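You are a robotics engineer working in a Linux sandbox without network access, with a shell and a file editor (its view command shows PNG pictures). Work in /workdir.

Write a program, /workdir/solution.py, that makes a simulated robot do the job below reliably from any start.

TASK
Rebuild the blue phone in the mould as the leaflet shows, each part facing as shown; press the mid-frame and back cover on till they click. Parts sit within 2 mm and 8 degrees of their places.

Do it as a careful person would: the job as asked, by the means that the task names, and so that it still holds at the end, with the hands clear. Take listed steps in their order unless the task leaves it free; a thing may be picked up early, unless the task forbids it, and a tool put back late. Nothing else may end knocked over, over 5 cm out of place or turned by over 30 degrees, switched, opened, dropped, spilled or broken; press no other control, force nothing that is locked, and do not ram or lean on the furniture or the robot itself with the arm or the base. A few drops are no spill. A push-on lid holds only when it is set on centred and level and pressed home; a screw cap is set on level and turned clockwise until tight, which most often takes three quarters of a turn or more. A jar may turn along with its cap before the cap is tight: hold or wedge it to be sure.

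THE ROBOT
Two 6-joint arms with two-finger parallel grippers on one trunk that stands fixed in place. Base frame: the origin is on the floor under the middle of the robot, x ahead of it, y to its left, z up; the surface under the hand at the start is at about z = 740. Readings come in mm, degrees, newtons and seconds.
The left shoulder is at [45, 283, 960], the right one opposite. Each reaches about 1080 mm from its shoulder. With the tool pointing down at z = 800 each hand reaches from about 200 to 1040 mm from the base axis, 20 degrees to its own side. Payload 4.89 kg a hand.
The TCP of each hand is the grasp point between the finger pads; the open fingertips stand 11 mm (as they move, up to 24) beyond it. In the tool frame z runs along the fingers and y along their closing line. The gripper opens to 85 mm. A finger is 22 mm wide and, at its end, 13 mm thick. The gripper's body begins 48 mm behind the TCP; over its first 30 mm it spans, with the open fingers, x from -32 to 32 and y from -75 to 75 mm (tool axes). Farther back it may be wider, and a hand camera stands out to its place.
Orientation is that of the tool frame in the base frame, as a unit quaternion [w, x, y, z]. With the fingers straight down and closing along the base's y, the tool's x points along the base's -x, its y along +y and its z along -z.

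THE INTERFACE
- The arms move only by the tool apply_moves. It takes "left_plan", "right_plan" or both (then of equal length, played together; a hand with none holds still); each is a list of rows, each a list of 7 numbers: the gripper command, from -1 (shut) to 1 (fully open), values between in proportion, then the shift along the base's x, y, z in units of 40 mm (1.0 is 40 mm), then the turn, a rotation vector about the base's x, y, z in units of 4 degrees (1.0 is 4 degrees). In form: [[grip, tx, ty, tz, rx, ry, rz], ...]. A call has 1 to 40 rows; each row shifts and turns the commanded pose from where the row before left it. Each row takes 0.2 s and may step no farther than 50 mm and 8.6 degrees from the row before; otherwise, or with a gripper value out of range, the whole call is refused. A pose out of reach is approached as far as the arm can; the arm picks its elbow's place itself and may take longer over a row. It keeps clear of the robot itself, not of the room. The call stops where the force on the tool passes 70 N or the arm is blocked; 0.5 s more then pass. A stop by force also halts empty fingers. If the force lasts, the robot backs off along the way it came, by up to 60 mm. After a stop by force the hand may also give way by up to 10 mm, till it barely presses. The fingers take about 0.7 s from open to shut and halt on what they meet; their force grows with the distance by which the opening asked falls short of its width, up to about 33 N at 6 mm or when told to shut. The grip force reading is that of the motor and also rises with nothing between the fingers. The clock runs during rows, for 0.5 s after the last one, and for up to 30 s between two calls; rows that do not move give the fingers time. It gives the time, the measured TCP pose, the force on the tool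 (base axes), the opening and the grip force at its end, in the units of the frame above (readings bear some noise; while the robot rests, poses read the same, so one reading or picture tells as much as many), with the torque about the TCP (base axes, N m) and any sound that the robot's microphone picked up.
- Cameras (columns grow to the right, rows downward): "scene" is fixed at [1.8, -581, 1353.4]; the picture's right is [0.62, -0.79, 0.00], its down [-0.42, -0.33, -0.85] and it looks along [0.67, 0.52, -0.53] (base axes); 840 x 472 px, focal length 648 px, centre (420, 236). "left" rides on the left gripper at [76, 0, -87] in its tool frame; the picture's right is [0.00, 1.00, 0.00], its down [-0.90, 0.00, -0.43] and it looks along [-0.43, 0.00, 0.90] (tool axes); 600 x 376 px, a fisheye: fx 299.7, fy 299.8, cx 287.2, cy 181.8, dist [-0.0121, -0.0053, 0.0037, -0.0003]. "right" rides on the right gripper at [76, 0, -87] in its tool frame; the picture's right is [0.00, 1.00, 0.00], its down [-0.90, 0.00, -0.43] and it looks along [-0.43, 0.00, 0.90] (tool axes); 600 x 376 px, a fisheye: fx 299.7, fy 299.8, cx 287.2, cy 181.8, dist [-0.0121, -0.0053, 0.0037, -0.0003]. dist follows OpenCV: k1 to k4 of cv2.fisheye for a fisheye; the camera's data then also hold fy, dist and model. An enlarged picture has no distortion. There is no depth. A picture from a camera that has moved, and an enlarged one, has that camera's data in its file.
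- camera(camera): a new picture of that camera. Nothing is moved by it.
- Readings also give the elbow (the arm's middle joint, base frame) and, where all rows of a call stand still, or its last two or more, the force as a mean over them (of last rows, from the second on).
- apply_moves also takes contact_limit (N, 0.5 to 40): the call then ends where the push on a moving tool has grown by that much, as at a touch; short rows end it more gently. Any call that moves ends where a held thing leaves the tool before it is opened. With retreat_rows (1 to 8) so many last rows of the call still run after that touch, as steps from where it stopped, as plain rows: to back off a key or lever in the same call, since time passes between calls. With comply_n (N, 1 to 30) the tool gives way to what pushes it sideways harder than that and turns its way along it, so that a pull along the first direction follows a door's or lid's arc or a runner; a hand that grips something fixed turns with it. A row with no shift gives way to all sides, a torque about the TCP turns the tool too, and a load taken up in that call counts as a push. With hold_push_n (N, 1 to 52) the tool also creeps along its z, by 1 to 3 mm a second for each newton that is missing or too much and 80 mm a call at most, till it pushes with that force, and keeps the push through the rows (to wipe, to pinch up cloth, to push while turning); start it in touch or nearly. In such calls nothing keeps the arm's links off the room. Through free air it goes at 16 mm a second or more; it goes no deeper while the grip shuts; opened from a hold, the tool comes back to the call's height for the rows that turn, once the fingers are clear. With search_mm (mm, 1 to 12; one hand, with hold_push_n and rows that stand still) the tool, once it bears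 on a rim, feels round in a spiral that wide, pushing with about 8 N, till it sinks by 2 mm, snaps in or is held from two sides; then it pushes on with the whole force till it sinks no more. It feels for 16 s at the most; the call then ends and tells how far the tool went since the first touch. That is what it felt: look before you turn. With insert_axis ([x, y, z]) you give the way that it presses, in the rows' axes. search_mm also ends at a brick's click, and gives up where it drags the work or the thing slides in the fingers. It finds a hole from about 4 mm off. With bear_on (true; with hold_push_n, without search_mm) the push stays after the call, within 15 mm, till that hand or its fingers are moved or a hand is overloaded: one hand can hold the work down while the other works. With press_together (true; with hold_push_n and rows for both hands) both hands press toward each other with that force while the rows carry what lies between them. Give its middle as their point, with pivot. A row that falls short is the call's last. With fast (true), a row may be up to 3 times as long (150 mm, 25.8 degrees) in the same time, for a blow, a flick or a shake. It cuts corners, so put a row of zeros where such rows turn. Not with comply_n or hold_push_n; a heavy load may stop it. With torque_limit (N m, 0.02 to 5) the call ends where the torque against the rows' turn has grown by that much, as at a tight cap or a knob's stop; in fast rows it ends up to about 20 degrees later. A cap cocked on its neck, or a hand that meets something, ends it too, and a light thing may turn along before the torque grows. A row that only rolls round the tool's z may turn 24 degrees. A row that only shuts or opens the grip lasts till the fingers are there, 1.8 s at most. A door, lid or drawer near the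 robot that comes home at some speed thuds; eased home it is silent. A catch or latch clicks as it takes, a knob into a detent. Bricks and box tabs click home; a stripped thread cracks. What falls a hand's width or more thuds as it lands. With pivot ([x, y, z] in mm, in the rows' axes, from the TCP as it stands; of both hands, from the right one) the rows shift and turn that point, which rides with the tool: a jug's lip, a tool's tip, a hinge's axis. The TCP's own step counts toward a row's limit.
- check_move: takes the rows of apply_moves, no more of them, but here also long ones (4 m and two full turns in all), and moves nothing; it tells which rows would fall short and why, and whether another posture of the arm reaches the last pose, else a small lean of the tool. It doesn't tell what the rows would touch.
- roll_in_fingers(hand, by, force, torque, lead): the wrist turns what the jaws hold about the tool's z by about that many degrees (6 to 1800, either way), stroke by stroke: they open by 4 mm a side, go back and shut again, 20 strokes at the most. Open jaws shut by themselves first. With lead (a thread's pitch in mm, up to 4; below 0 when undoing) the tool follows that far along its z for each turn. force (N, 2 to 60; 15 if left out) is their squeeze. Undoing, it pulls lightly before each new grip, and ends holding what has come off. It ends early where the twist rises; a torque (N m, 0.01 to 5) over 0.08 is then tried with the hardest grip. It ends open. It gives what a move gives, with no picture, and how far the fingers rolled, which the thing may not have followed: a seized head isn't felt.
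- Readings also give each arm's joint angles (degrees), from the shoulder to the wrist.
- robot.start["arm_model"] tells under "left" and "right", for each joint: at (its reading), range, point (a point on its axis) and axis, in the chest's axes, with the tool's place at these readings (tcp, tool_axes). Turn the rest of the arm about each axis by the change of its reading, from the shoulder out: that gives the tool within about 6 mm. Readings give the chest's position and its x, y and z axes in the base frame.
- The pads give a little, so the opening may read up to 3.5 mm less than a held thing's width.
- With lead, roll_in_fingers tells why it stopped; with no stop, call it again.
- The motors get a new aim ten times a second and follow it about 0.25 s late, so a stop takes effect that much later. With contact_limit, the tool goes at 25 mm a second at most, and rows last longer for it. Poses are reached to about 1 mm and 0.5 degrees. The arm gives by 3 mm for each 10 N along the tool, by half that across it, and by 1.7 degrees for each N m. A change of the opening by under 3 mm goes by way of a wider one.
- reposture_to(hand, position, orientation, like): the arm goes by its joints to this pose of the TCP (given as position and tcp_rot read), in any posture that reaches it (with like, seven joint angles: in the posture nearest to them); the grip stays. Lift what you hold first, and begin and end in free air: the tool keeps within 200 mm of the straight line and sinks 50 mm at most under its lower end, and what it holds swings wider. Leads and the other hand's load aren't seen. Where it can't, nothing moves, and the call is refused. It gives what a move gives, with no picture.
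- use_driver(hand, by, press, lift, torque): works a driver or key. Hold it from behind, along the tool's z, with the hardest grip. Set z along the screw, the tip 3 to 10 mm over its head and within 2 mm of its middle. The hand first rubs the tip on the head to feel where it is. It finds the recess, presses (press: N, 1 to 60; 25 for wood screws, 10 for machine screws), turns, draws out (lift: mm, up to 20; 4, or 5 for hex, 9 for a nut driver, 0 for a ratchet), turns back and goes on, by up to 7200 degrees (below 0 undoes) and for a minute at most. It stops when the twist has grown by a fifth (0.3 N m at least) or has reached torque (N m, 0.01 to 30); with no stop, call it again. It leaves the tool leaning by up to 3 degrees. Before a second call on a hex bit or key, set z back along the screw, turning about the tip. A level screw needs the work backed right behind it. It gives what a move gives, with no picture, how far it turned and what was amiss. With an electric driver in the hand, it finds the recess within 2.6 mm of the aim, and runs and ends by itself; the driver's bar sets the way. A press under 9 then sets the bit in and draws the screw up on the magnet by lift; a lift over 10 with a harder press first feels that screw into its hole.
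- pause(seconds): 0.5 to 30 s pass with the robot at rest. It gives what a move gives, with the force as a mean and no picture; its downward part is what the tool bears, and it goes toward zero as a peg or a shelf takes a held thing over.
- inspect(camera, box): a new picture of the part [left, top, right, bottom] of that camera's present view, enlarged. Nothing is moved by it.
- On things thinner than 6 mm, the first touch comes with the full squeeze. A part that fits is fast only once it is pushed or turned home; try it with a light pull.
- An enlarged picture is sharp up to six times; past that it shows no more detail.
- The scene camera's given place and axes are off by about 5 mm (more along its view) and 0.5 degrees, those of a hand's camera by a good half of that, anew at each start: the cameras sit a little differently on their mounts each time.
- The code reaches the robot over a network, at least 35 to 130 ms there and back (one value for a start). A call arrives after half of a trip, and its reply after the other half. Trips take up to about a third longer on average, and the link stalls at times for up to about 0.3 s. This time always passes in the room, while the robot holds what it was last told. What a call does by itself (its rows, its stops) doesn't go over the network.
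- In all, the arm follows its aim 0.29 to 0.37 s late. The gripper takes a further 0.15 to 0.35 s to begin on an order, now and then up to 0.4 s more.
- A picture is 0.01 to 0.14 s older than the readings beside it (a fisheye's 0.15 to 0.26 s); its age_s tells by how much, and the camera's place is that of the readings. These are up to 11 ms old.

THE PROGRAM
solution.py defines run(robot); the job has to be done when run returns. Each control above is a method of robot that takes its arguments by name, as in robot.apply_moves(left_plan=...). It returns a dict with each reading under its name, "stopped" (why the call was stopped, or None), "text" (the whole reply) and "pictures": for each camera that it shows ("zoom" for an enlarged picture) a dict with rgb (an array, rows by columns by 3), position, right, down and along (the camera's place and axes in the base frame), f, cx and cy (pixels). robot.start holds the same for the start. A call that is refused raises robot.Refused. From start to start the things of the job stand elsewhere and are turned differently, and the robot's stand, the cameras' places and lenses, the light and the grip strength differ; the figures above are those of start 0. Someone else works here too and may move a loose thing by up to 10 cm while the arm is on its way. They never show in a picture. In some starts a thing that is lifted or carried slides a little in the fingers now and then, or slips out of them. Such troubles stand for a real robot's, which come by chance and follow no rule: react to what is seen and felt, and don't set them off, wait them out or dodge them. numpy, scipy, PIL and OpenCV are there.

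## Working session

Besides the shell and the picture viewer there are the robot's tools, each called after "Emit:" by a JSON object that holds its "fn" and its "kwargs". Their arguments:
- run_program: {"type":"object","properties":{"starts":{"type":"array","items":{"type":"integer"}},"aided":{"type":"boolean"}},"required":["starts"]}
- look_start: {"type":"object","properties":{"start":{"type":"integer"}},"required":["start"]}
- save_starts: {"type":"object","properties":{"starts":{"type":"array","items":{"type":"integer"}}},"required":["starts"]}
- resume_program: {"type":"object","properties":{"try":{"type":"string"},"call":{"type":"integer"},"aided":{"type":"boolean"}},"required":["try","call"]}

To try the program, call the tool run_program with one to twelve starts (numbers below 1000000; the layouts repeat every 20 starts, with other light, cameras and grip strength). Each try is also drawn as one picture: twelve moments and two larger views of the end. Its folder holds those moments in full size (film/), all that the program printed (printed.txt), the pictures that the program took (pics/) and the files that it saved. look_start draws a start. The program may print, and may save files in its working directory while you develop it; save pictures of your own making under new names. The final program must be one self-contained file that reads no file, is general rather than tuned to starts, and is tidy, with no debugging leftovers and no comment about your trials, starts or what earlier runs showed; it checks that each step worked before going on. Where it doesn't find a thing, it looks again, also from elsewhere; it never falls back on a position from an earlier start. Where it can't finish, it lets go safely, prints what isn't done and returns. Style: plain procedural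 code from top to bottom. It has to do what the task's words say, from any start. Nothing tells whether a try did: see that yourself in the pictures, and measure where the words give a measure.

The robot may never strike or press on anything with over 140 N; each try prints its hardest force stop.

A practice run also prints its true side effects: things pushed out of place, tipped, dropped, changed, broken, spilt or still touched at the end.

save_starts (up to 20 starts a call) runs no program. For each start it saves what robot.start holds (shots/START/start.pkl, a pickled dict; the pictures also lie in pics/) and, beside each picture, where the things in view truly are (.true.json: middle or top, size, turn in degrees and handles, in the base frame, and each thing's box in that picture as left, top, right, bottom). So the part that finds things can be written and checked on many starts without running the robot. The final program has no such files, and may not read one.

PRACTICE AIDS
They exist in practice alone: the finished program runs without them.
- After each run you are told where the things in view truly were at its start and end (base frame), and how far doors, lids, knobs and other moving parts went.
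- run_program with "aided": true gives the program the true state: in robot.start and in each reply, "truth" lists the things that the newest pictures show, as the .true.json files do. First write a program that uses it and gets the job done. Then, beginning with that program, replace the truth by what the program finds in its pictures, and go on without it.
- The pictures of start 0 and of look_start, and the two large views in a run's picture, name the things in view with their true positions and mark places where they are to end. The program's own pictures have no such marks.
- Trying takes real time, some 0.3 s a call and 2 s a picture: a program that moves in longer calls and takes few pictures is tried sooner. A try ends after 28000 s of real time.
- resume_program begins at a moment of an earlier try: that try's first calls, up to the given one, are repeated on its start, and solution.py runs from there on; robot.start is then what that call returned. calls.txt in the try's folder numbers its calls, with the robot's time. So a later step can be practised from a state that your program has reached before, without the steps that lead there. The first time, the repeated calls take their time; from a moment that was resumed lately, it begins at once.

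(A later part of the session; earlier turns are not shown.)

```bash
cd /workdir && cat src/d_motion.py src/e_plan.py
```

```text
# ---------------------------------------------------------------- the hands
# A hand's aim is the pose that it was last sent to, which is closer to the truth than a single reading.

DOWN = pose(turn=(0, 180, 0))
WRIST_RANGE, CLEAR_HEIGHT = 165, 105
world = SimpleNamespace()


class Trouble(Exception):
    """A step can't be finished."""


def reading(side):
    w, x, y, z = world.reply[side + '_tcp_rot']
    return pose(world.reply[side + '_position'], Rotation.from_quat([x, y, z, w]).as_rotvec(degrees=True))


def new_hand(side):
    lens = world.reply['pictures'][side]
    axes = Rotation.from_matrix(np.c_[lens['right'], lens['down'], lens['along']]).as_rotvec(degrees=True)
    opening = world.reply[side + '_opening']
    return SimpleNamespace(side=side, sign=1 if side == 'left' else -1, aim=reading(side), asked=min(opening, 85),
                           opening=opening, lens=lens, mount=inv(reading(side)) @ pose(lens['position'], axes))


def tip_length(opening):
    """How far the fingertips stand beyond the TCP."""
    return np.sqrt(57.15 ** 2 - (opening / 2 - 5.4) ** 2) - 32.5


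def upright(position, yaw):
    return pose(position, (0, 0, yaw)) @ DOWN


def easy_yaw(hand, position):
    """The yaw at which the wrist is in the middle of its range."""
    x, y = position[0] - 60, position[1] - 420 * hand.sign
    return np.degrees(np.arctan2(y, x) + hand.sign * np.arcsin(min(1, 127 / np.hypot(x, y))))


def wrist_turn(hand, tool):
    return wrap(yaw_of(tool) - easy_yaw(hand, tool[:3, 3]))


def line(hand, start, end, stride):
    """Poses along a straight line, turning the way that keeps the wrist within its range."""
    yaws = [easy_yaw(hand, tool[:3, 3]) + wrist_turn(hand, tool) for tool in (start, end)]
    leans = [six_of(pose(turn=(0, 0, -yaw)) @ tool @ DOWN)[3:] for yaw, tool in zip(yaws, (start, end))]
    turn = abs(yaws[1] - yaws[0]) + norm(leans[1] - leans[0])
    count = int(max(norm(end[:3, 3] - start[:3, 3]) / stride, turn / 8) + 0.999)
    steps = [np.linspace(*ends, count + 1)[1:] for ends in ((start[:3, 3], end[:3, 3]), yaws, leans)]
    return [pose(position, (0, 0, yaw)) @ pose(turn=lean) @ DOWN for position, yaw, lean in zip(*steps)]


def path_through(hand, poses, stride):
    return [hand.aim] + [tool for ends in zip([hand.aim, *poses], poses) for tool in line(hand, *ends, stride)]


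def play(hand, rows, **options):
    """Runs rows with the present grip, and gives the reason if they were stopped."""
    grip = np.clip(hand.asked / 42.5 - 1, -1, 1)
    for first in range(0, len(rows), 40):
        plan = [[float(grip), *map(float, row)] for row in rows[first:first + 40]]
        world.reply = world.robot.apply_moves(**{hand.side + '_plan': plan}, **options)
        world.sounds += str(world.reply.get('heard') or '')
        if world.reply['stopped']:
            break
    hand.opening = world.reply[hand.side + '_opening']
    return world.reply['stopped']


def move(hand, *poses, stride=45, rest=1, **options):
    """Goes through the poses in turn, and gives the reason if it was stopped on the way."""
    path = path_through(hand, poses, stride)
    rows = [[*(after - before)[:3, 3] / 40, *six_of(after @ inv(before))[3:] / 4]
            for before, after in zip(path, path[1:])]
    stopped = play(hand, rows + [[0] * 6] * rest, **options)
    error = six_of(inv(poses[-1]) @ reading(hand.side))
    astray = stopped or norm(error[:3]) > 4 or norm(error[3:]) > 1.5
    hand.aim = reading(hand.side) if astray else poses[-1] @ pose_of(0.15 * error)
    return stopped


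def set_opening(hand, opening):
    hand.asked = opening
    play(hand, [[0] * 6] * 3)


def touch(hand, goal, stride=1.0):
    """Goes gently toward a pose until something is met, and gives the distance by which it fell short."""
    way = goal[:3, 3] - hand.aim[:3, 3]
    way /= norm(way)
    if not move(hand, goal, stride=stride, rest=2, contact_limit=3):
        return 0
    short = max(0.01, (goal[:3, 3] - hand.aim[:3, 3]) @ way)
    hand.aim = pose(-short * way) @ goal
    return short


def back_off(hand, distance):
    return move(hand, hand.aim @ pose((0, 0, -distance)), stride=10)


def raised(place, rise):
    return pose((0, 0, rise)) @ place


def turning_points(start, end):
    """The poses between which the hand turns, well away from the leaflet."""
    return [pose(-max(0, on_bench(tool[:3, 3])[1] - 110) * world.mould[:3, 1]) @ tool for tool in (start, end)]


def travel(hand, goal):
    """Goes up, across and down."""
    above = [raised(tool, max(0, world.mould[2, 3] + CLEAR_HEIGHT - tool[2, 3])) for tool in (hand.aim, goal)]
    return move(hand, above[0], *turning_points(*above), above[1], goal, rest=2)


def on_bench(points):
    """Points of the base frame in the mould's axes."""
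    return carry(inv(world.mould), points)


def rest_pose(hand):
    return upright((450, 600 * hand.sign, 1050), 0)


def change_hands():
    travel(world.hand, rest_pose(world.hand))
    world.hand, world.idle = world.idle, world.hand


def hand_for(point):
    if point[1] * world.hand.sign < -110:
        change_hands()
    return world.hand


def square_yaw(hand, point):
    """The easiest yaw that is square to the mould."""
    return easy_yaw(hand, point) + wrap(yaw_of(world.mould) - easy_yaw(hand, point), 90)


def finger_bodies(hand):
    """The fingers as they hide things from the camera, with some margin."""
    shape = [(-0.15, -0.3), (8.5, -0.3), (18, 14), (42, 65), (-0.15, 65)]
    finger = solid([prism(shape, -12, 12)], 100)
    lying = np.array([[0, 0, -1, 0], [1, 0, 0, hand.opening / 2], [0, -1, 0, tip_length(hand.opening)], [0, 0, 0, 1]])
    return [(finger, hand.aim @ pose(turn=(0, 0, half)) @ lying) for half in (0, 180)]


def look(hand, point, radius):
    """An enlarged view of what lies within radius of a point."""
    camera, lens = hand.aim @ hand.mount, hand.lens
    toward = carry(inv(camera), point)
    matrix = np.array([[lens['f'], 0, lens['cx']], [0, lens['fy'], lens['cy']], [0, 0, 1]])
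    centre = cv2.fisheye.projectPoints(toward.reshape(1, 1, 3), np.zeros(3), np.zeros(3), matrix,
                                       np.array(lens['dist'], float))[0].ravel()
    size = np.array(lens['rgb'].shape[1::-1])
    half = int(np.clip(lens['f'] * np.arctan(radius / norm(toward)), 48, size[1] / 2))
    u, v = np.clip(centre, half, size - half).astype(int).tolist()
    zoom = world.robot.inspect(camera=hand.side, box=[u - half, v - half, u + half, v + half])['pictures']['zoom']
    rgb = zoom['rgb'].astype(np.float32)
    return SimpleNamespace(rgb=rgb, smooth=cv2.GaussianBlur(rgb, (0, 0), 0.8), f=zoom['f'], camera=camera,
                           centre=np.array([zoom['cx'], zoom['cy']]) - 0.5, play=0.9, fingers=finger_bodies(hand))


def viewpoint(hand, point, yaw, distance, slant):
    """The pose of the hand, pointing down, whose camera sees a point at this distance and slant."""
    tool = upright(point, yaw)
    camera = distance * np.array([np.sin(np.radians(slant)), 0, -np.cos(np.radians(slant))])
    return tool @ pose(camera - hand.mount[:3, 3])


def view_from(hand, point, radius, yaw, distance, slant):
    hand.asked = 85
    travel(hand, viewpoint(hand, point, yaw, distance, slant))
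    return look(hand, point, radius)


def close_views(point, radius, attempt):
    """Two views of a point from well apart, and from elsewhere at the next attempt."""
    hand = hand_for(point)
    turns = np.array((60, -60) if wrist_turn(hand, hand.aim) > 0 else (-60, 60)) + wrap(50 * attempt, 150)
    return [view_from(hand, point, radius, easy_yaw(hand, point) + turn, 205 + radius / 2, 25) for turn in turns]


# ---------------------------------------------------------------- planning
# Heights are mapped in the mould's axes. A grasp is the pose of the point between the fingertips.

MAP_CORNER, MAP_SHAPE, CELLS = np.array([-560, -340]), (1400, 2240), 2
GAP = 2.5


def is_small(name):
    return BODIES[name].radius < 15


def is_large(name):
    return BODIES[name].radius > 50


def centre_of(name):
    return carry(world.parts[name], BODIES[name].middle)


def others(name, among=None):
    return {other: place for other, place in world.parts.items() if other != name and (among is None or other in among)}


def seat_of(name):
    """Where a part belongs."""
    if name == 'screen frame':
        return raised(world.mould, PAD)
    return world.parts['screen frame'] @ pose(SEATS[name])


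def nearest_seat(name, place):
    """The seat, turned as far toward a pose as the part's symmetry allows."""
    turn = yaw_of(inv(seat_of(name)) @ place)
    return seat_of(name) @ pose(turn=(0, 0, turn - wrap(turn, SYMMETRY.get(name, 360))))


def deviation(name, place, target):
    """How far a part's corners are from those of a target pose: at most sideways, and their heights over it."""
    corners = hull_points(name)
    errors = carry(inv(target) @ place, corners) - corners
    return norm(errors[:, :2], axis=1).max(), errors[:, 2]


def off_seat(name):
    return deviation(name, world.parts[name], nearest_seat(name, world.parts[name]))[0]


def cells_of(points):
    return np.clip(np.rint((points[..., :2] - MAP_CORNER) * CELLS), 0, np.array(MAP_SHAPE[::-1]) - 1).astype(np.int32)


def paint(heights, piece, place):
    corners = carry(place, [(*corner, z) for corner in piece.outline for z in (piece.bottom, piece.top)])
    cells = cells_of(corners)
    low, high = cells.min(0), cells.max(0) + 1
    inside = cv2.fillConvexPoly(np.zeros((high - low)[::-1], np.uint8), cv2.convexHull(cells - low), 1) > 0
    top = np.full(inside.shape, corners[:, 2].max())
    if abs(place[2, 2]) > 0.5:
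        origin = carry(place, (0, 0, piece.top if place[2, 2] > 0 else piece.bottom))
        spots = np.dstack(np.meshgrid(*map(np.arange, low, high))) / CELLS + MAP_CORNER
        top = np.minimum(top, origin[2] - (spots - origin[:2]) @ place[:2, 2] / place[2, 2])
    window = heights[low[1]:high[1], low[0]:high[0]]
    window[inside] = np.maximum(window, top)[inside]


def height_map(parts):
    heights = np.full(MAP_SHAPE, TABLE, np.float32)
    heights[:(BENCH_EDGE - MAP_CORNER[1]) * CELLS] = -100
    for piece in [prism(rectangle(*fixture[:4]), TABLE, fixture[4]) for fixture in FIXTURES] + BODIES['mould'].prisms:
        paint(heights, piece, np.eye(4))
    for name, place in parts.items():
        for piece in BODIES[name].prisms:
            paint(heights, piece, inv(world.mould) @ place)
    return heights


def widened(heights, margin):
    return cv2.dilate(heights, np.ones((int(2 * margin * CELLS) + 1,) * 2, np.uint8))


def clearance(heights, points):
    """How high points of the base frame are above the map."""
    local = on_bench(points)
    cells = cells_of(local)
    return local[..., 2] - heights[cells[..., 1], cells[..., 0]]


def hand_points(width):
    """Points under the fingers, as they go between this width and GAP more a side, and under the rest of the hand."""
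    outward = np.linspace(0, GAP + 13, 9)
    fingers = [(x, side * (width / 2 + y), -max(0, y - GAP - 7) / 4)
               for x in np.linspace(-11, 11, 11) for y in outward for side in (-1, 1)]
    flanks = [(x, side * (width / 2 + y), z)
              for x in (-11, 11) for y in outward[::2] for z in (-3, -6, -10, -15) for side in (-1, 1)]
    links = [(x, side * (width / 2 + 32), -40) for x in (-20, 20) for side in (-1, 1)]
    body = [(x, y, -54) for x in (-32, 0, 32) for y in (-75, -40, 0, 40, 75)]
    camera = [(x, y, -75) for x in (60, 105) for y in (-28, 28)]
    wrist = [(x, y, z) for z, across in ((-160, 110), (-280, 220)) for x, y in circle(0, 0, across)[::2]]
    return np.array(fingers + flanks + links + body + camera + wrist)


def leaflet_overlap(points, part):
    """How far points reach to where the leaflet may lean; it can't stand before the part."""
    local = on_bench(points)
    foot = max(LEAFLET_FOOT, on_bench(part)[1] + 10)
    return max(0, (local[:, 1] - foot - 0.7 * (local[:, 2] - TABLE)).max())


def hull_points(name):
    """Points along the edges of the shape that the fingers meet."""
    body = BODIES[name]
    outline = body.prisms[0].outline if name == 'motor' else rectangle(0, 0, *body.size[:2], 0.3)
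    return solid([prism(outline, 0, min(body.size[2], max(4.0, body.prisms[0].top)))], 1).points


def leading(flags):
    """How many flags are set before the first that isn't."""
    return np.argmin(np.r_[flags, False])


def grasp_frames(name, plain):
    """Axes for a hand that closes across the part: plain ones, or those that are skewed or pitched against it."""
    yaws = range(0, 360, 15 if name == 'motor' else 90)
    turns = [(yaw, pitch) for yaw in yaws for pitch in range(-165, 181, 15) if plain == (pitch == 0)]
    if is_small(name) and not plain:
        turns += [(yaw, 0) for yaw in range(0, 360, 15) if yaw not in yaws]
    centre = world.parts[name] @ pose(BODIES[name].middle)
    frames = [(pitch, centre @ pose(turn=(0, 0, yaw)) @ DOWN @ pose(turn=(0, pitch, 0))) for yaw, pitch in turns]
    return [(pitch, frame) for pitch, frame in frames if tilt_of(frame @ DOWN) < 56]


def grasps(name, plain):
    """Grasps in each of those frames, slid along the pads and as deep as there is room and need."""
    around = {other: place for other, place in others(name).items()
              if (name, other) != ('back cover', 'mid-frame') or other not in world.placed}
    points, heights = carry(world.parts[name], hull_points(name)), height_map(around)
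    tight, roomy = widened(heights, 1), widened(heights, 2.5)
    rises = GRIP_HEIGHTS.get(name, 0) + np.arange(0, 10, 0.5)
    found = []
    for pitch, frame in grasp_frames(name, plain):
        local = carry(inv(frame), points)
        longest, rounding = abs(local[:, 0]).max() + 7, 3 * abs(np.sin(np.radians(pitch))) * (name == 'motor')
        for slide in np.linspace(-longest, longest, 2 * int(longest / (1.5 if is_small(name) else 3)) + 1):
            under, near = (local[abs(local[:, 0] - slide) < half] for half in (10, 12.5))
            if len(under) < 6 or np.ptp(near[:, 1]) > 76:
                continue
            width = np.ptp(near[:, 1])
            sides = [under[abs(under[:, 1] - end) < 0.6] for end in (under[:, 1].min(), under[:, 1].max())]
            deepest = frame @ pose((slide, near[:, 1].min() + width / 2, under[:, 2].max()))
            swept = carry(deepest, hand_points(width)) - rises[:, None, None] * deepest[:3, 2]
            free = clearance(tight, swept).min(1) > -0.4
            if not free[-1]:
                continue
            step = len(free) - leading(free[::-1])
            bite = under[:, 2].max() - max(0, rises[step]) - max(side[:, 2].min() for side in sides) - rounding
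            if bite > 0.9 and width - np.ptp(under[:, 1]) < 0.5:
                found.append(SimpleNamespace(
                    pose=deepest @ pose((0, 0, -rises[step])), width=width, pitch=pitch, slide=slide, rise=rises[step],
                    bite=bite, length=min(np.ptp(side[:, 0]) for side in sides),
                    grounded=clearance(heights, swept[step]).min() < 0.2,
                    cramp=np.clip(-0.4 - clearance(roomy, swept[step]).min(), 0, 2),
                    leaflet=leaflet_overlap(swept[step], frame[:3, 3])))
    return found


def release_height(name, fingers, heights):
    """How high over its seat a part is let go, so that neither it nor these points of the fingers touch anything."""
    return max(REST_HEIGHTS.get(name, RIM - FLOOR), -clearance(heights, fingers).min()) + 0.7


def greatest_lean(pitch):
    """How far the hand can lean near the bench, which is less where that brings its camera down."""
    return 55 if pitch > 0 else 28


def tried(tips):
    """About how many grasps or drags have already failed near this pose."""
    return sum(np.exp(-norm(six_of(inv(tips) @ failed) / [4, 4, 4, 20, 20, 20])) for failed in world.failed)


def best_grasp(hand, name, to_seat, plain):
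    """The best grasp. Its seat is where the part can go straight away, or None if it has to be laid down first.

    One camera can't tell how deep a small part sits in the fingers, so it goes to its seat only from a grasp in which
    its underside is flush with the fingertips, both having stood on the same ground.
    """
    place = world.parts[name]
    in_phone = widened(height_map(others(name, world.placed)), 1)
    options = [grasp for grasp in grasps(name, plain) if abs(wrist_turn(hand, grasp.pose)) < WRIST_RANGE]
    for grasp in options:
        grasp.flush = plain and tilt_of(place) < 0.01 and grasp.rise == 0 and grasp.grounded
        grasp.seat, onward = None, 12
        if to_seat and plain and abs(grasp.slide) < 40 and (grasp.flush or not is_small(name)):
            for turn in range(0, 360, SYMMETRY.get(name, 360)):
                seat = seat_of(name) @ pose(turn=(0, 0, turn))
                end = seat @ inv(place) @ grasp.pose
                drop = release_height(name, carry(end, hand_points(grasp.width)), in_phone)
                twist = abs(wrist_turn(hand, end))
                if twist < WRIST_RANGE and drop + twist / 150 < onward:
                    grasp.seat, onward = seat, drop + twist / 150
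        grasp.cost = (onward + 3 * max(0, 3.4 - grasp.bite) + 0.3 * max(0, 9 - grasp.length) * (name != 'motor')
                      + 0.1 * abs(grasp.slide) + grasp.cramp + 0.2 * grasp.leaflet + 6 * tried(grasp.pose)
                      + abs(wrist_turn(hand, grasp.pose)) / 150 + tilt_of(grasp.pose @ DOWN) / 15
                      + max(0, abs(grasp.pitch) - greatest_lean(grasp.pitch) - 40) / 4
                      + 0.15 * (9 - grasp.slide * np.sign(grasp.pitch)) * (abs(grasp.pitch) > 30) * is_small(name))
    return min(options, key=lambda grasp: grasp.cost, default=None)


def choose_grasp(hand, name, to_seat):
    options = [best_grasp(hand, name, to_seat, True)]
    if options[0] is None or options[0].cost > 16:
        options.append(best_grasp(hand, name, to_seat, False))
    return min(filter(None, options), key=lambda grasp: grasp.cost, default=None)


def inset(points, distance):
    """Points drawn in toward the upright line through their middle."""
    outward = (points - points.mean(0)) * [1, 1, 0]
    return points - distance * outward / (norm(outward, axis=1)[:, None] + 1e-9)


def fingerholds(hand, name):
    """Poses in which the shut fingertips press on a part and on nothing else, each with a cost, the best first."""
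    heights, around, centre = height_map(world.parts), height_map(others(name)), centre_of(name)
    own, tight = np.where(heights > around, heights, -100), widened(around, 1)
    offsets, fingers = np.mgrid[-18:19:2, -18:19:2, 0:1].reshape(3, -1).T, hand_points(-2 * GAP)
    options = []
    for yaw in range(0, 360, 15):
        tips = upright(centre, yaw)
        points = carry(tips, fingers) + offsets[:, None]
        gaps = clearance(own, points)
        rises = -gaps.min(1)
        room = clearance(tight, points).min(1) + rises
        contact = (gaps + rises[:, None] < 0.3).sum(1)
        for offset, rise, count in zip(*(values[room > 0.8] for values in (offsets, rises, contact))):
            if rise > 0 and abs(wrist_turn(hand, tips)) < WRIST_RANGE:
                place = pose(offset + (0, 0, rise)) @ tips
                cover = max(0, offset @ tips[:3, 0])
                options.append((6 / count + (norm(offset) + cover) / 10 + 6 * tried(place), place))
    return sorted(options, key=lambda option: option[0])


def choose_drag(hand, name, to_seat):
    """How the shut fingertips best drag a part by its top to where it can be grasped well."""
    place, centre, heights = world.parts[name], centre_of(name), height_map(others(name))
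    tight, ground = widened(heights, 1), -widened(-heights, 2 + BODIES[name].radius / 2.5)
    core = inset(carry(place, hull_points(name)), 1.5)
    core[:, 2] += 1 + np.clip(-clearance(heights, core), 0, 3)
    holds, options = fingerholds(hand, name)[:150], []
    for angle in np.radians(yaw_of(world.mould) + np.arange(0, 360, 30)):
        path = np.arange(1, 19)[:, None, None] * np.array([np.cos(angle), np.sin(angle), 0])
        falls = clearance(ground, centre + path[:, 0]) > clearance(ground, centre) + 3.5
        room = leading((clearance(heights, core + path).min(1) > 0) & ~falls)
        drags = []
        for cost, tips in holds:
            swept = carry(tips, hand_points(-2 * GAP)) + path
            distance = min(room, leading(clearance(tight, swept).min(1) > 0.5))
            if distance >= 4:
                drags.append(SimpleNamespace(pose=tips, shift=path[distance - 1, 0], turn=0,
                                             cost=cost - distance / 6 + 0.3 * leaflet_overlap(swept[-1], centre)))
        if drags:
            options.append(min(drags, key=lambda drag: drag.cost))
            world.parts[name] = pose(options[-1].shift) @ place
            grasp = best_grasp(hand, name, to_seat, True)
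            options[-1].cost += 7 + (grasp.cost if grasp else 40)
            world.parts[name] = place
    return min(options, key=lambda drag: drag.cost, default=None)


def choose_nudge(hand, name):
    """The drag that takes a part from the rim of its seat into it, or None."""
    holds, seat = fingerholds(hand, name), nearest_seat(name, world.parts[name])
    shift = (carry(seat, BODIES[name].middle) - centre_of(name)) * [1, 1, 0]
    turn = yaw_of(seat @ inv(world.parts[name]))
    return SimpleNamespace(pose=holds[0][1], shift=shift * (1 + 1 / (norm(shift) + 0.2)), turn=turn) if holds else None


def free_spot(name, turn):
    """A pose for a part, turned by a multiple of 90 from the mould, on a clear flat piece of the bench nearby."""
    heights = height_map({})
    heights[height_map({**others(name), 'mould': raised(world.mould, 1)}) > heights] = 100
    spots = np.mgrid[-320:321:5, (-120 if is_small(name) else -150):121:5].reshape(2, -1).T
    cells = tuple(cells_of(spots).T[::-1])
    cost = norm(spots - 0.7 * on_bench(centre_of(name))[:2], axis=1)
    for margin, weight in (25, 30 if is_small(name) else 1), (19, 20), (4, 100):
        room = np.int32(CELLS * (BODIES[name].size[:2] + 2 * margin))
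        kernel = np.ones(room if turn % 180 else room[::-1], np.uint8)
        ground = cv2.dilate(heights, kernel)[cells]
        cost += weight * (ground - cv2.erode(heights, kernel)[cells])
    cost += 100 * np.maximum(0, ground)
    return world.mould @ pose((*spots[cost.argmin()], ground[cost.argmin()]), (0, 0, turn))
```

```bash
cd /workdir && cat src/f_find.py src/g_handle.py src/h_job.py
```

```text
# ---------------------------------------------------------------- finding things

TILES = [(x, y, TABLE + 4) for x, rows in zip((-285, -95, 95, 285), (1, -1, 1, -1)) for y in (-90, 95)[::rows]]
LEAST_MERIT = {'back cover': 0.75, 'motor': 0.85, 'mould': 0.9}


def convincing(name, found, leeway=0):
    return found is not None and found.support > 0.45 and merit(found) > LEAST_MERIT.get(name, 1.15) - leeway


def blockers(name, held=()):
    """The bodies at the mould that may hide a thing."""
    places = {'mould': world.mould, **others(name, world.placed), **dict(held)}
    return [(BODIES[other], place) for other, place in places.items() if other != name]


def find_mould(hand):
    for x, y in [(540, 0), (540, 250), (400, -100), (680, -100), (400, 150)]:
        point = np.array([x, y, BENCH_HEIGHT - TABLE])
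        move(hand, viewpoint(hand, point, 0, 430, 16), rest=2)
        found = recognise([look(hand, point, 270)], 'mould', point, 190, 15)
        if convincing('mould', found):
            return pose((*found.pose[:2, 3], point[2]), (0, 0, yaw_of(found.pose)))
    raise Trouble('the mould was not found')


def calibrate(hand):
    """Corrects the camera's mount, and the mould's pose, by views with the wrist turned four ways."""
    centre, sights = world.mould[:3, 3], []
    for turn in (-135, -45, 45, 135):
        view = view_from(hand, centre, 100, easy_yaw(hand, centre) + turn, 250, 13)
        found = recognise([view], 'mould', centre, 25, 15)
        if convincing('mould', found):
            sights.append((view.camera, inv(view.camera) @ found.pose))
    if len(sights) < 3:
        raise Trouble('the mould could not be seen well enough')

    def misfit(x):
        mould = pose((*x[6:8], centre[2]), (0, 0, x[8]))
        errors = [six_of(inv(mould) @ camera @ pose_of(x[:6]) @ seen) * [1, 1, 1, 4, 4, 4] for camera, seen in sights]
        return np.r_[np.ravel(errors), x[:6] * [0.1, 0.1, 0.1, 1.5, 1.5, 1.5]]

    x = least_squares(misfit, np.r_[np.zeros(6), centre[:2], yaw_of(world.mould)], loss='soft_l1').x
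    hand.mount = hand.mount @ pose_of(x[:6])
    world.mould = pose((*x[6:8], centre[2]), (0, 0, x[8]))


def gauge_fingertips(hand):
    """Touches the bare pad and looks at the mould, to learn where the fingertips end in the camera's picture."""
    hand.asked, errors = 12, []
    tool = upright(carry(world.mould, (0, 0, PAD + tip_length(12))), square_yaw(hand, world.mould[:3, 3]))
    travel(hand, raised(tool, 8))
    for _ in range(3):
        if touch(hand, raised(tool, -5)):
            found = fit([look(hand, world.mould[:3, 3], 85)], 'mould', world.mould, spread(3, 0.3), 4)
            if found.support > 0.5:
                errors.append(carry(inv(hand.aim) @ found.pose, (0, 0, PAD))[2] - tip_length(hand.opening))
        back_off(hand, 5)
    if not errors:
        raise Trouble('the fingertips could not be gauged on the mould')
    hand.mount = raised(hand.mount, -np.mean(errors))


def wide_views(points, turn):
    views = []
    for point in points:
        hand = hand_for(point)
        views.append((point, view_from(hand, point, 155, wrap(yaw_of(world.mould), 90) + turn, 400, 16)))
    return views


def sightings(name, views, lean, rejected):
    """Where a part may lie, going by wide views, the likeliest point first."""
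    body, known = BODIES[name], height_map(others(name))
    known[known <= np.minimum(height_map({}), 2)] = -100

    def handicap(eye, rays):
        levels = [eye + rays * (world.mould[2, 3] + z - eye[2]) / rays[..., 2:] for z in (TABLE + 1, 0, 8)]
        x, y, _ = np.moveaxis(on_bench(levels[0]), -1, 0)
        beyond = (abs(x) > 400) | (y < BENCH_EDGE) | (y > LEAFLET_FOOT + 25)
        rejections = sum(norm((levels[1] - point)[..., :2], axis=-1) < 12 for point in rejected)
        return 0.25 * (clearance(known, np.array(levels)) < 0).any(0) + 0.2 * rejections + 9 * beyond

    guesses = [(*found, view) for point, view in views for found in search(view, name, point, 105, lean, 4, handicap)]
    guesses = sorted((guess for guess in guesses if guess[0] > -1), key=lambda guess: -guess[0])
    fits = [(score, fit([view], name, guess, spread(5, 12), 1.3 * pixel_size(body)))
            for score, guess, view in guesses[:6]]
    points = []
    for _, found in sorted(fits, key=lambda pair: -2 * pair[0] - merit(pair[1])):
        point = carry(found.pose, body.middle)
        if all(norm(point - other) > 12 for other in points):
            points.append(point)
    return points[:3]


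def places_to_look(name, survey, rejected):
    """Yields points where a part may lie, looking ever more widely."""
    if name in world.parts:
        last = centre_of(name)
        yield last
        yield from sightings(name, wide_views([last], 0), 180, rejected)
    if survey:
        yield from sightings(name, survey, 40, rejected)
        yield from sightings(name, survey, 180, rejected)
    for turn in (0, 90, -90):
        yield from sightings(name, wide_views(carry(world.mould, TILES), turn), 180, rejected)


def settled(name, found):
    """A part's pose, made to rest on what is under it, and exactly flat if it lies face up over level ground."""
    body, heights = BODIES[name], height_map(others(name))
    underside = carry(found.pose, hull_points(name) * [1, 1, 0])
    ground = (underside[:, 2] - clearance(heights, inset(underside, 2))).max()
    level = np.mean(underside[:, 2] - clearance(heights, underside) > ground - 0.1) > 0.65
    if not level or tilt_of(found.pose) > min(11, 150 / body.radius) or not -8 < found.pose[2, 3] - ground < 5.5:
        gap = clearance(-widened(-heights, 1.5), carry(found.pose, body.points)).min()
        return raised(found.pose, -gap * (abs(gap) < 4.5))
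    flat = pose((*found.pose[:2, 3], ground), (0, 0, yaw_of(found.pose)))
    flat = fit(found.views, name, flat, spread((2, 2, 3), (0.1, 0.1, 3)), 1.5, blockers(name)).pose
    return pose((*flat[:2, 3], ground), (0, 0, yaw_of(flat)))


def plausible(name, found):
    """Whether a part in this pose would be neither sunk in the bench nor afloat."""
    points = carry(found.pose, BODIES[name].points)
    return (clearance(-widened(-height_map({}), 2), points).min() > -7
            and clearance(widened(height_map(others(name)), 2), points).min() < 6)


def find(name, survey=()):
    """Measures how a part lies. A fair match will do where other views have shown one at the same place."""
    fair, rejected = [], []
    for attempt, point in enumerate(places_to_look(name, survey, rejected)):
        views = close_views(point, 1.1 * BODIES[name].radius + 22, attempt + len(world.failed))
        matches = []
        for lean in (60, 180):
            if not any(merit(found) > 1.3 for found in matches):
                found = recognise(views, name, point, 22, lean, blockers(name))
                matches += [found] if convincing(name, found, 0.2) and plausible(name, found) else []
        if not matches:
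            rejected.append(point)
            continue
        found = max(matches, key=merit)
        centre = carry(found.pose, BODIES[name].middle)
        if convincing(name, found) or any(norm(centre - at) < 5 for at in fair):
            world.parts[name] = settled(name, found)
            return
        fair.append(centre)
    raise Trouble(f'the {name} was not found')


# ---------------------------------------------------------------- handling
# A hold is the pose of a part in the tool's axes, and whether that is known well enough to seat the part.

SQUEEZE = 3


def holding(hand):
    return hand.opening > hand.asked + 1.4


def let_go(hand):
    set_opening(hand, hand.opening + 2 * GAP)
    back_off(hand, 30)


def watch(hand, name, hold, view, leeway):
    """Measures the held part anew. A small one that has slid by more than leeway is no longer known."""
    doubt = spread((1.5, 1.5, 0.02), (0.3, 0.3, 1 if name == 'motor' else 3)) if is_small(name) else spread(3, 6)
    found = refit([view], name, hand.aim @ hold.pose, doubt)
    place = inv(hand.aim) @ found.pose
    slid = is_small(name) and deviation(name, place, hold.pose)[0] > leeway
    hold.known &= holding(hand) and found.support > 0.45 and not slid
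    if hold.known:
        hold.pose = place


def hover(hand, name, tips, opening):
    """Brings the fingertips to just over a pose by a last look at a part, and gives the hand's pose for it or None."""
    body, tool = BODIES[name], tips @ pose((0, 0, -tip_length(opening - 2 * GAP)))
    hand.asked = opening
    if travel(hand, tool @ pose((0, 0, -35))) or touch(hand, tool @ pose((0, 0, -12 if opening else -30)), 4):
        return None
    doubt = spread((1.5, 1.5, 0.3), (0.5, 0.5, 2)) if is_small(name) else spread(1.5, 1.5)
    found = refit([look(hand, centre_of(name), body.radius + 10)], name, world.parts[name], doubt, blockers(name))
    shift = (found.pose @ inv(world.parts[name]) @ tips)[:3, 3] - tips[:3, 3]
    if found.support < 0.4 or norm(shift) > 4.5 or norm(six_of(inv(tool) @ hand.aim)[3:]) > 3:
        return None
    tool, world.parts[name] = pose(0.7 * shift) @ tool, pose(0.7 * shift) @ world.parts[name]
    return None if touch(hand, tool @ pose((0, 0, -8)), 5) else tool


def approach(hand, name, grasp):
    """Brings the open fingers round a part, and tells whether they got there."""
    tool, beyond = hover(hand, name, grasp.pose, grasp.width + 2 * GAP), 2.5 * grasp.grounded
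    if tool is None:
        return False
    short = touch(hand, tool @ pose((0, 0, beyond)))
    grasp.flush &= short > 0
    return short - beyond < min(2.2, grasp.bite)


def pick(hand, name, grasp):
    """Takes hold of a part and lifts it. Gives the hold, or None if the fingers didn't get it."""
    if approach(hand, name, grasp):
        for asked in grasp.width - SQUEEZE - np.array([0, 3.2, 6.4]):
            if not holding(hand):
                set_opening(hand, max(0, asked))
    if not holding(hand) or hand.opening > grasp.width + 3:
        if hand.asked < grasp.width:
            set_opening(hand, grasp.width + 2 * GAP)
        back_off(hand, 30)
        return None
    hold = SimpleNamespace(pose=inv(hand.aim) @ world.parts[name], known=grasp.flush or not is_small(name))
    if grasp.flush:
        hold.pose[2, 3] = tip_length(hand.opening)
    watch(hand, name, hold, look(hand, centre_of(name), BODIES[name].radius + 8), 4)
    move(hand, raised(hand.aim, 14), stride=7)
    if hold.known:
        watch(hand, name, hold, look(hand, (hand.aim @ hold.pose)[:3, 3], BODIES[name].radius + 8), 0.6)
    return hold


def take_to(hand, name, hold, goal):
    """Carries a held part slowly to a pose of the hand, low over all that lies on the way."""
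    heights = np.maximum(0, widened(height_map(others(name)), 25))
    fingers = hand_points(hand.opening) + (0, 0, tip_length(hand.opening))
    points = np.r_[fingers, carry(hold.pose, hull_points(name))]
    path = path_through(hand, [*turning_points(hand.aim, goal), goal], 15)
    path = [raised(tool, 7 - clearance(heights, carry(tool, points)).min()) for tool in path]
    return move(hand, *path, goal, stride=25, rest=2)


def lay_down(hand, name, hold):
    """Lays a held part on a free spot, as nearly face up and as nearly turned to its seat as the hand can."""
    pitch = np.degrees(np.arctan2(hold.pose[0, 2], -hold.pose[2, 2]))
    lean = pose(turn=(0, np.clip(pitch, -greatest_lean(-1), greatest_lean(1)), 0))
    fingers, options = hand_points(hand.opening) + (0, 0, tip_length(hand.opening)), []
    for turn in (0, 90, 180, 270):
        spot = free_spot(name, turn)
        tool = upright((0, 0, 0), yaw_of(spot @ inv(hold.pose))) @ lean
        corners = carry(tool @ hold.pose, hull_points(name))
        lowest = np.r_[corners, carry(tool, fingers)][:, 2].min()
        tool[:3, 3] = spot[:3, 3] - (*corners[:, :2].mean(0), lowest)
        reach = leaflet_overlap(carry(tool, fingers), spot[:3, 3])
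        twist = abs(wrist_turn(hand, tool))
        options.append((abs(wrap(turn)) / 2 + twist / 3 + 1000 * (twist > WRIST_RANGE - 10) + 20 * reach, tool))
    tool = min(options, key=lambda option: option[0])[1]
    take_to(hand, name, hold, raised(tool, 12))
    if holding(hand):
        touch(hand, raised(tool, -4), 1.5)


def bring_to_seat(hand, name, hold, seat):
    """Steers a held part by sight to just over its seat, and tells whether it is there."""
    base = 'mould' if is_large(name) else 'screen frame'
    home = world.mould if is_large(name) else world.parts[base]
    in_phone = widened(height_map(others(name, world.placed)), 1)
    if take_to(hand, name, hold, raised(seat @ inv(hold.pose), 12)):
        return False
    spare = 0
    for attempt in range(18):
        view = look(hand, seat[:3, 3], max(45, BODIES[name].radius + 12))
        watch(hand, name, hold, view, 0.6)
        tips = seat @ inv(hold.pose) @ pose((0, 0, tip_length(hand.opening)))
        height = release_height(name, carry(tips, hand_points(hand.opening)), in_phone) + spare
        found = refit([view], base, home, spread(1.2, 0.15), blockers(base, {name: hand.aim @ hold.pose}))
        if not hold.known or height > 8 or found.support < 0.3:
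            break
        target = raised(found.pose @ inv(home) @ seat, height)
        sideways, heights = deviation(name, hand.aim @ hold.pose, target)
        if sideways < 0.45 + 0.25 * is_large(name) + 0.035 * attempt and abs(heights.mean()) < 1:
            return True
        error = six_of(inv(hand.aim) @ target @ inv(hold.pose))
        goal = hand.aim @ pose_of(error * (1 if norm(error[:3]) > 2.5 else max(0.3, 1 / (attempt + 1))))
        spare += 0.6 * bool(move(hand, raised(goal, 3), goal, stride=3, rest=2, contact_limit=3))
    move(hand, raised(hand.aim, 20), stride=10)
    return False


def drag_part(hand, name, drag):
    world.failed += [drag.pose, pose(centre_of(name))]
    tool = hover(hand, name, drag.pose, 0)
    if tool is not None and touch(hand, raised(tool, -6)):
        motion = pose(centre_of(name) + drag.shift, (0, 0, drag.turn)) @ pose(-centre_of(name))
        move(hand, motion @ hand.aim, stride=2, hold_push_n=3)
        world.parts[name] = motion @ world.parts[name]
    back_off(hand, 30)


def transfer(hand, name, grasp):
    """Picks a part up and puts it down: in the grasp's seat if it can, else on a free spot. Tells if it was seated."""
    hold = pick(hand, name, grasp)
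    if hold is None:
        world.failed.append(grasp.pose)
        return False
    seated = hold.known and grasp.seat is not None and bring_to_seat(hand, name, hold, grasp.seat)
    if not seated and holding(hand):
        lay_down(hand, name, hold)
    place = hand.aim @ hold.pose
    world.parts[name] = grasp.seat if seated else raised(place, -clearance(height_map(others(name)), place[:3, 3]))
    let_go(hand)
    return seated


def move_part(name, to_seat):
    """Takes a part one step toward its seat, or toward a free spot.

    Tells whether it should now be in its seat. Otherwise the part has been looked for anew.
    """
    hand, drags = hand_for(centre_of(name)), tried(pose(centre_of(name)))
    nudge = choose_nudge(hand, name) if to_seat and name not in PRESSED and drags < 1.6 and off_seat(name) < 5 else None
    if nudge:
        drag_part(hand, name, nudge)
        world.parts[name] = nearest_seat(name, world.parts[name])
        return True
    grasp = choose_grasp(hand, name, to_seat)
    drag = choose_drag(hand, name, to_seat) if grasp is None or (grasp.cost > 7 and drags < 0.2) else None
    if drag and (grasp is None or drag.cost < grasp.cost):
        drag_part(hand, name, drag)
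    elif grasp is None:
        world.failed.append(pose(centre_of(name)))
    elif transfer(hand, name, grasp):
        return True
    find(name)
    return False


def clicked():
    return 'snap' in world.sounds or 'click' in world.sounds


def press(name):
    """Presses a part on until it clicks, in its middle, since a push near an end would lever the clips open."""
    hand, top = world.hand, carry(world.parts[name], (0, 0, BODIES[name].size[2]))
    tool = raised(upright(top, square_yaw(hand, top)), tip_length(0))
    hand.asked = 0
    travel(hand, raised(tool, 10))
    touch(hand, raised(tool, -4))
    for force in (10, 14, 20, 28):
        if not clicked():
            play(hand, [[0] * 6] * 6, hold_push_n=force)
    back_off(hand, 25)
    hand.aim = reading(hand.side)
    return clicked()


# ---------------------------------------------------------------- the job

ATTEMPTS = 16


def align(views, name, place):
    """Corrects the views' cameras by a thing whose pose is known."""
    for view in views:
        found = refit([view], name, place, spread(2, 0.2), blockers(name))
        if found.support > 0.35:
            view.camera, view.play = place @ inv(found.pose) @ view.camera, 0.1


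def misplaced(names, attempt):
    """Looks at parts in the phone, and gives the fits of those that aren't in their seats, by name."""
    radius = max(BODIES[name].radius for name in names)
    views = close_views(seat_of(names[0])[:3, 3] + (0, 0, 3), max(radius + 10, 35), attempt)
    align(views, *(('mould', world.mould) if is_large(names[0]) else ('screen frame', world.parts['screen frame'])))
    wrong = {}
    for name in names:
        found = refit(views, name, world.parts.get(name, seat_of(name)), spread(1.5, 4), blockers(name))
        seat = nearest_seat(name, found.pose)
        sideways, heights = deviation(name, found.pose, seat)
        seated = found.support > 0.4 and sideways < 1.6 and heights.max() < (5 if name in PRESSED else 1.2)
        if name == 'screen frame' and not seated:
            return {name: found}
        if name == 'screen frame':
            world.parts[name] = pose((*found.pose[:2, 3], seat[2, 3]), (0, 0, yaw_of(found.pose)))
            align(views, name, world.parts[name])
        elif seated:
            world.parts[name] = seat
        else:
            wrong[name] = found
    return wrong


def check_phone(names):
    """Takes the latest part that two looks show out of its seat off the list of placed ones.

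    The parts that ride in a displaced screen frame are forgotten until it is back in the mould.
    """
    for name in reversed(misplaced(sorted(names, key=ORDER.index), 0)):
        found = misplaced([name], 1).get(name)
        if found:
            world.placed.remove(name)
            for rider in world.placed if name == 'screen frame' else []:
                world.parts.pop(rider, None)
            if convincing(name, found, -0.2):
                world.parts[name] = found.pose
            else:
                find(name)
            return


def footprint(name):
    return cv2.convexHull(np.float32(carry(world.parts[name], hull_points(name))[:, :2]))


def in_the_way(name):
    """Whether a loose part lies on the mould or on another part."""
    x, y, z = on_bench(carry(world.parts[name], hull_points(name))).T
    below = [other for other in others(name) if centre_of(other)[2] < centre_of(name)[2]]
    return (((abs(x) < 48) & (abs(y) < 80) & (z > 1)).any()
            or any(cv2.intersectConvexConvex(footprint(name), footprint(other))[0] > 20 for other in below))


def put_aside(name):
    for _ in range(ATTEMPTS):
        if not in_the_way(name):
            return
        move_part(name, False)
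    raise Trouble(f'the {name} could not be put aside')


def prepare():
    """Finds the mould and the parts, calibrates both hands and clears the mould."""
    move(world.idle, rest_pose(world.idle))
    world.mould = find_mould(world.hand)
    calibrate(world.hand)
    change_hands()
    calibrate(world.hand)
    survey = wide_views(carry(world.mould, TILES[::world.hand.sign]), 0)
    for name in sorted(ORDER, key=lambda name: -BODIES[name].radius):
        find(name, survey)
    for name in sorted(ORDER, key=lambda name: -centre_of(name)[2]):
        put_aside(name)
    gauge_fingertips(world.hand)
    change_hands()
    gauge_fingertips(world.hand)


def assemble():
    attempts = dict.fromkeys(ORDER, 0)
    while len(world.placed) < len(ORDER):
        name = next(name for name in ORDER if name not in world.placed)
        attempts[name] += 1
        if attempts[name] > ATTEMPTS:
            raise Trouble(f'the {name} could not be seated')
        world.sounds, on_phone = '', 'screen frame' in world.placed and in_the_way(name)
        if move_part(name, True) or name in PRESSED and off_seat(name) < 1.6:
            world.placed.append(name)
            check_phone([name] if name in PRESSED else world.placed)
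        elif on_phone and name not in PRESSED:
            check_phone(['screen frame'])
        if name in PRESSED and name in world.placed and not press(name):
            world.placed.remove(name)
            put_aside(name)
            if name == 'mid-frame':
                check_phone(world.placed)
    if 'pop' in world.sounds:
        del world.placed[-len(PRESSED):]
        raise Trouble('a clip has popped open')


def clear_hands():
    """Sets down what the working hand may still hold, and takes the hand away."""
    hand = world.hand
    if holding(hand):
        touch(hand, raised(hand.aim, -80), 2)
        let_go(hand)
    hand.asked = min(85, max(hand.asked, hand.opening))
    move(hand, raised(hand.aim, max(0, BENCH_HEIGHT + 200 - hand.aim[2, 3])), rest_pose(hand))


def run(robot):
    world.robot, world.reply = robot, robot.start
    world.parts, world.placed, world.failed, world.sounds = {}, [], [], ''
    world.hand, world.idle = new_hand('left'), new_hand('right')
    try:
        prepare()
        assemble()
        print('The phone is rebuilt.')
    except (Trouble, robot.Refused) as trouble:
        print(f'Stopped: {trouble}. Not done:', ', '.join(name for name in ORDER if name not in world.placed))
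    clear_hands()
```

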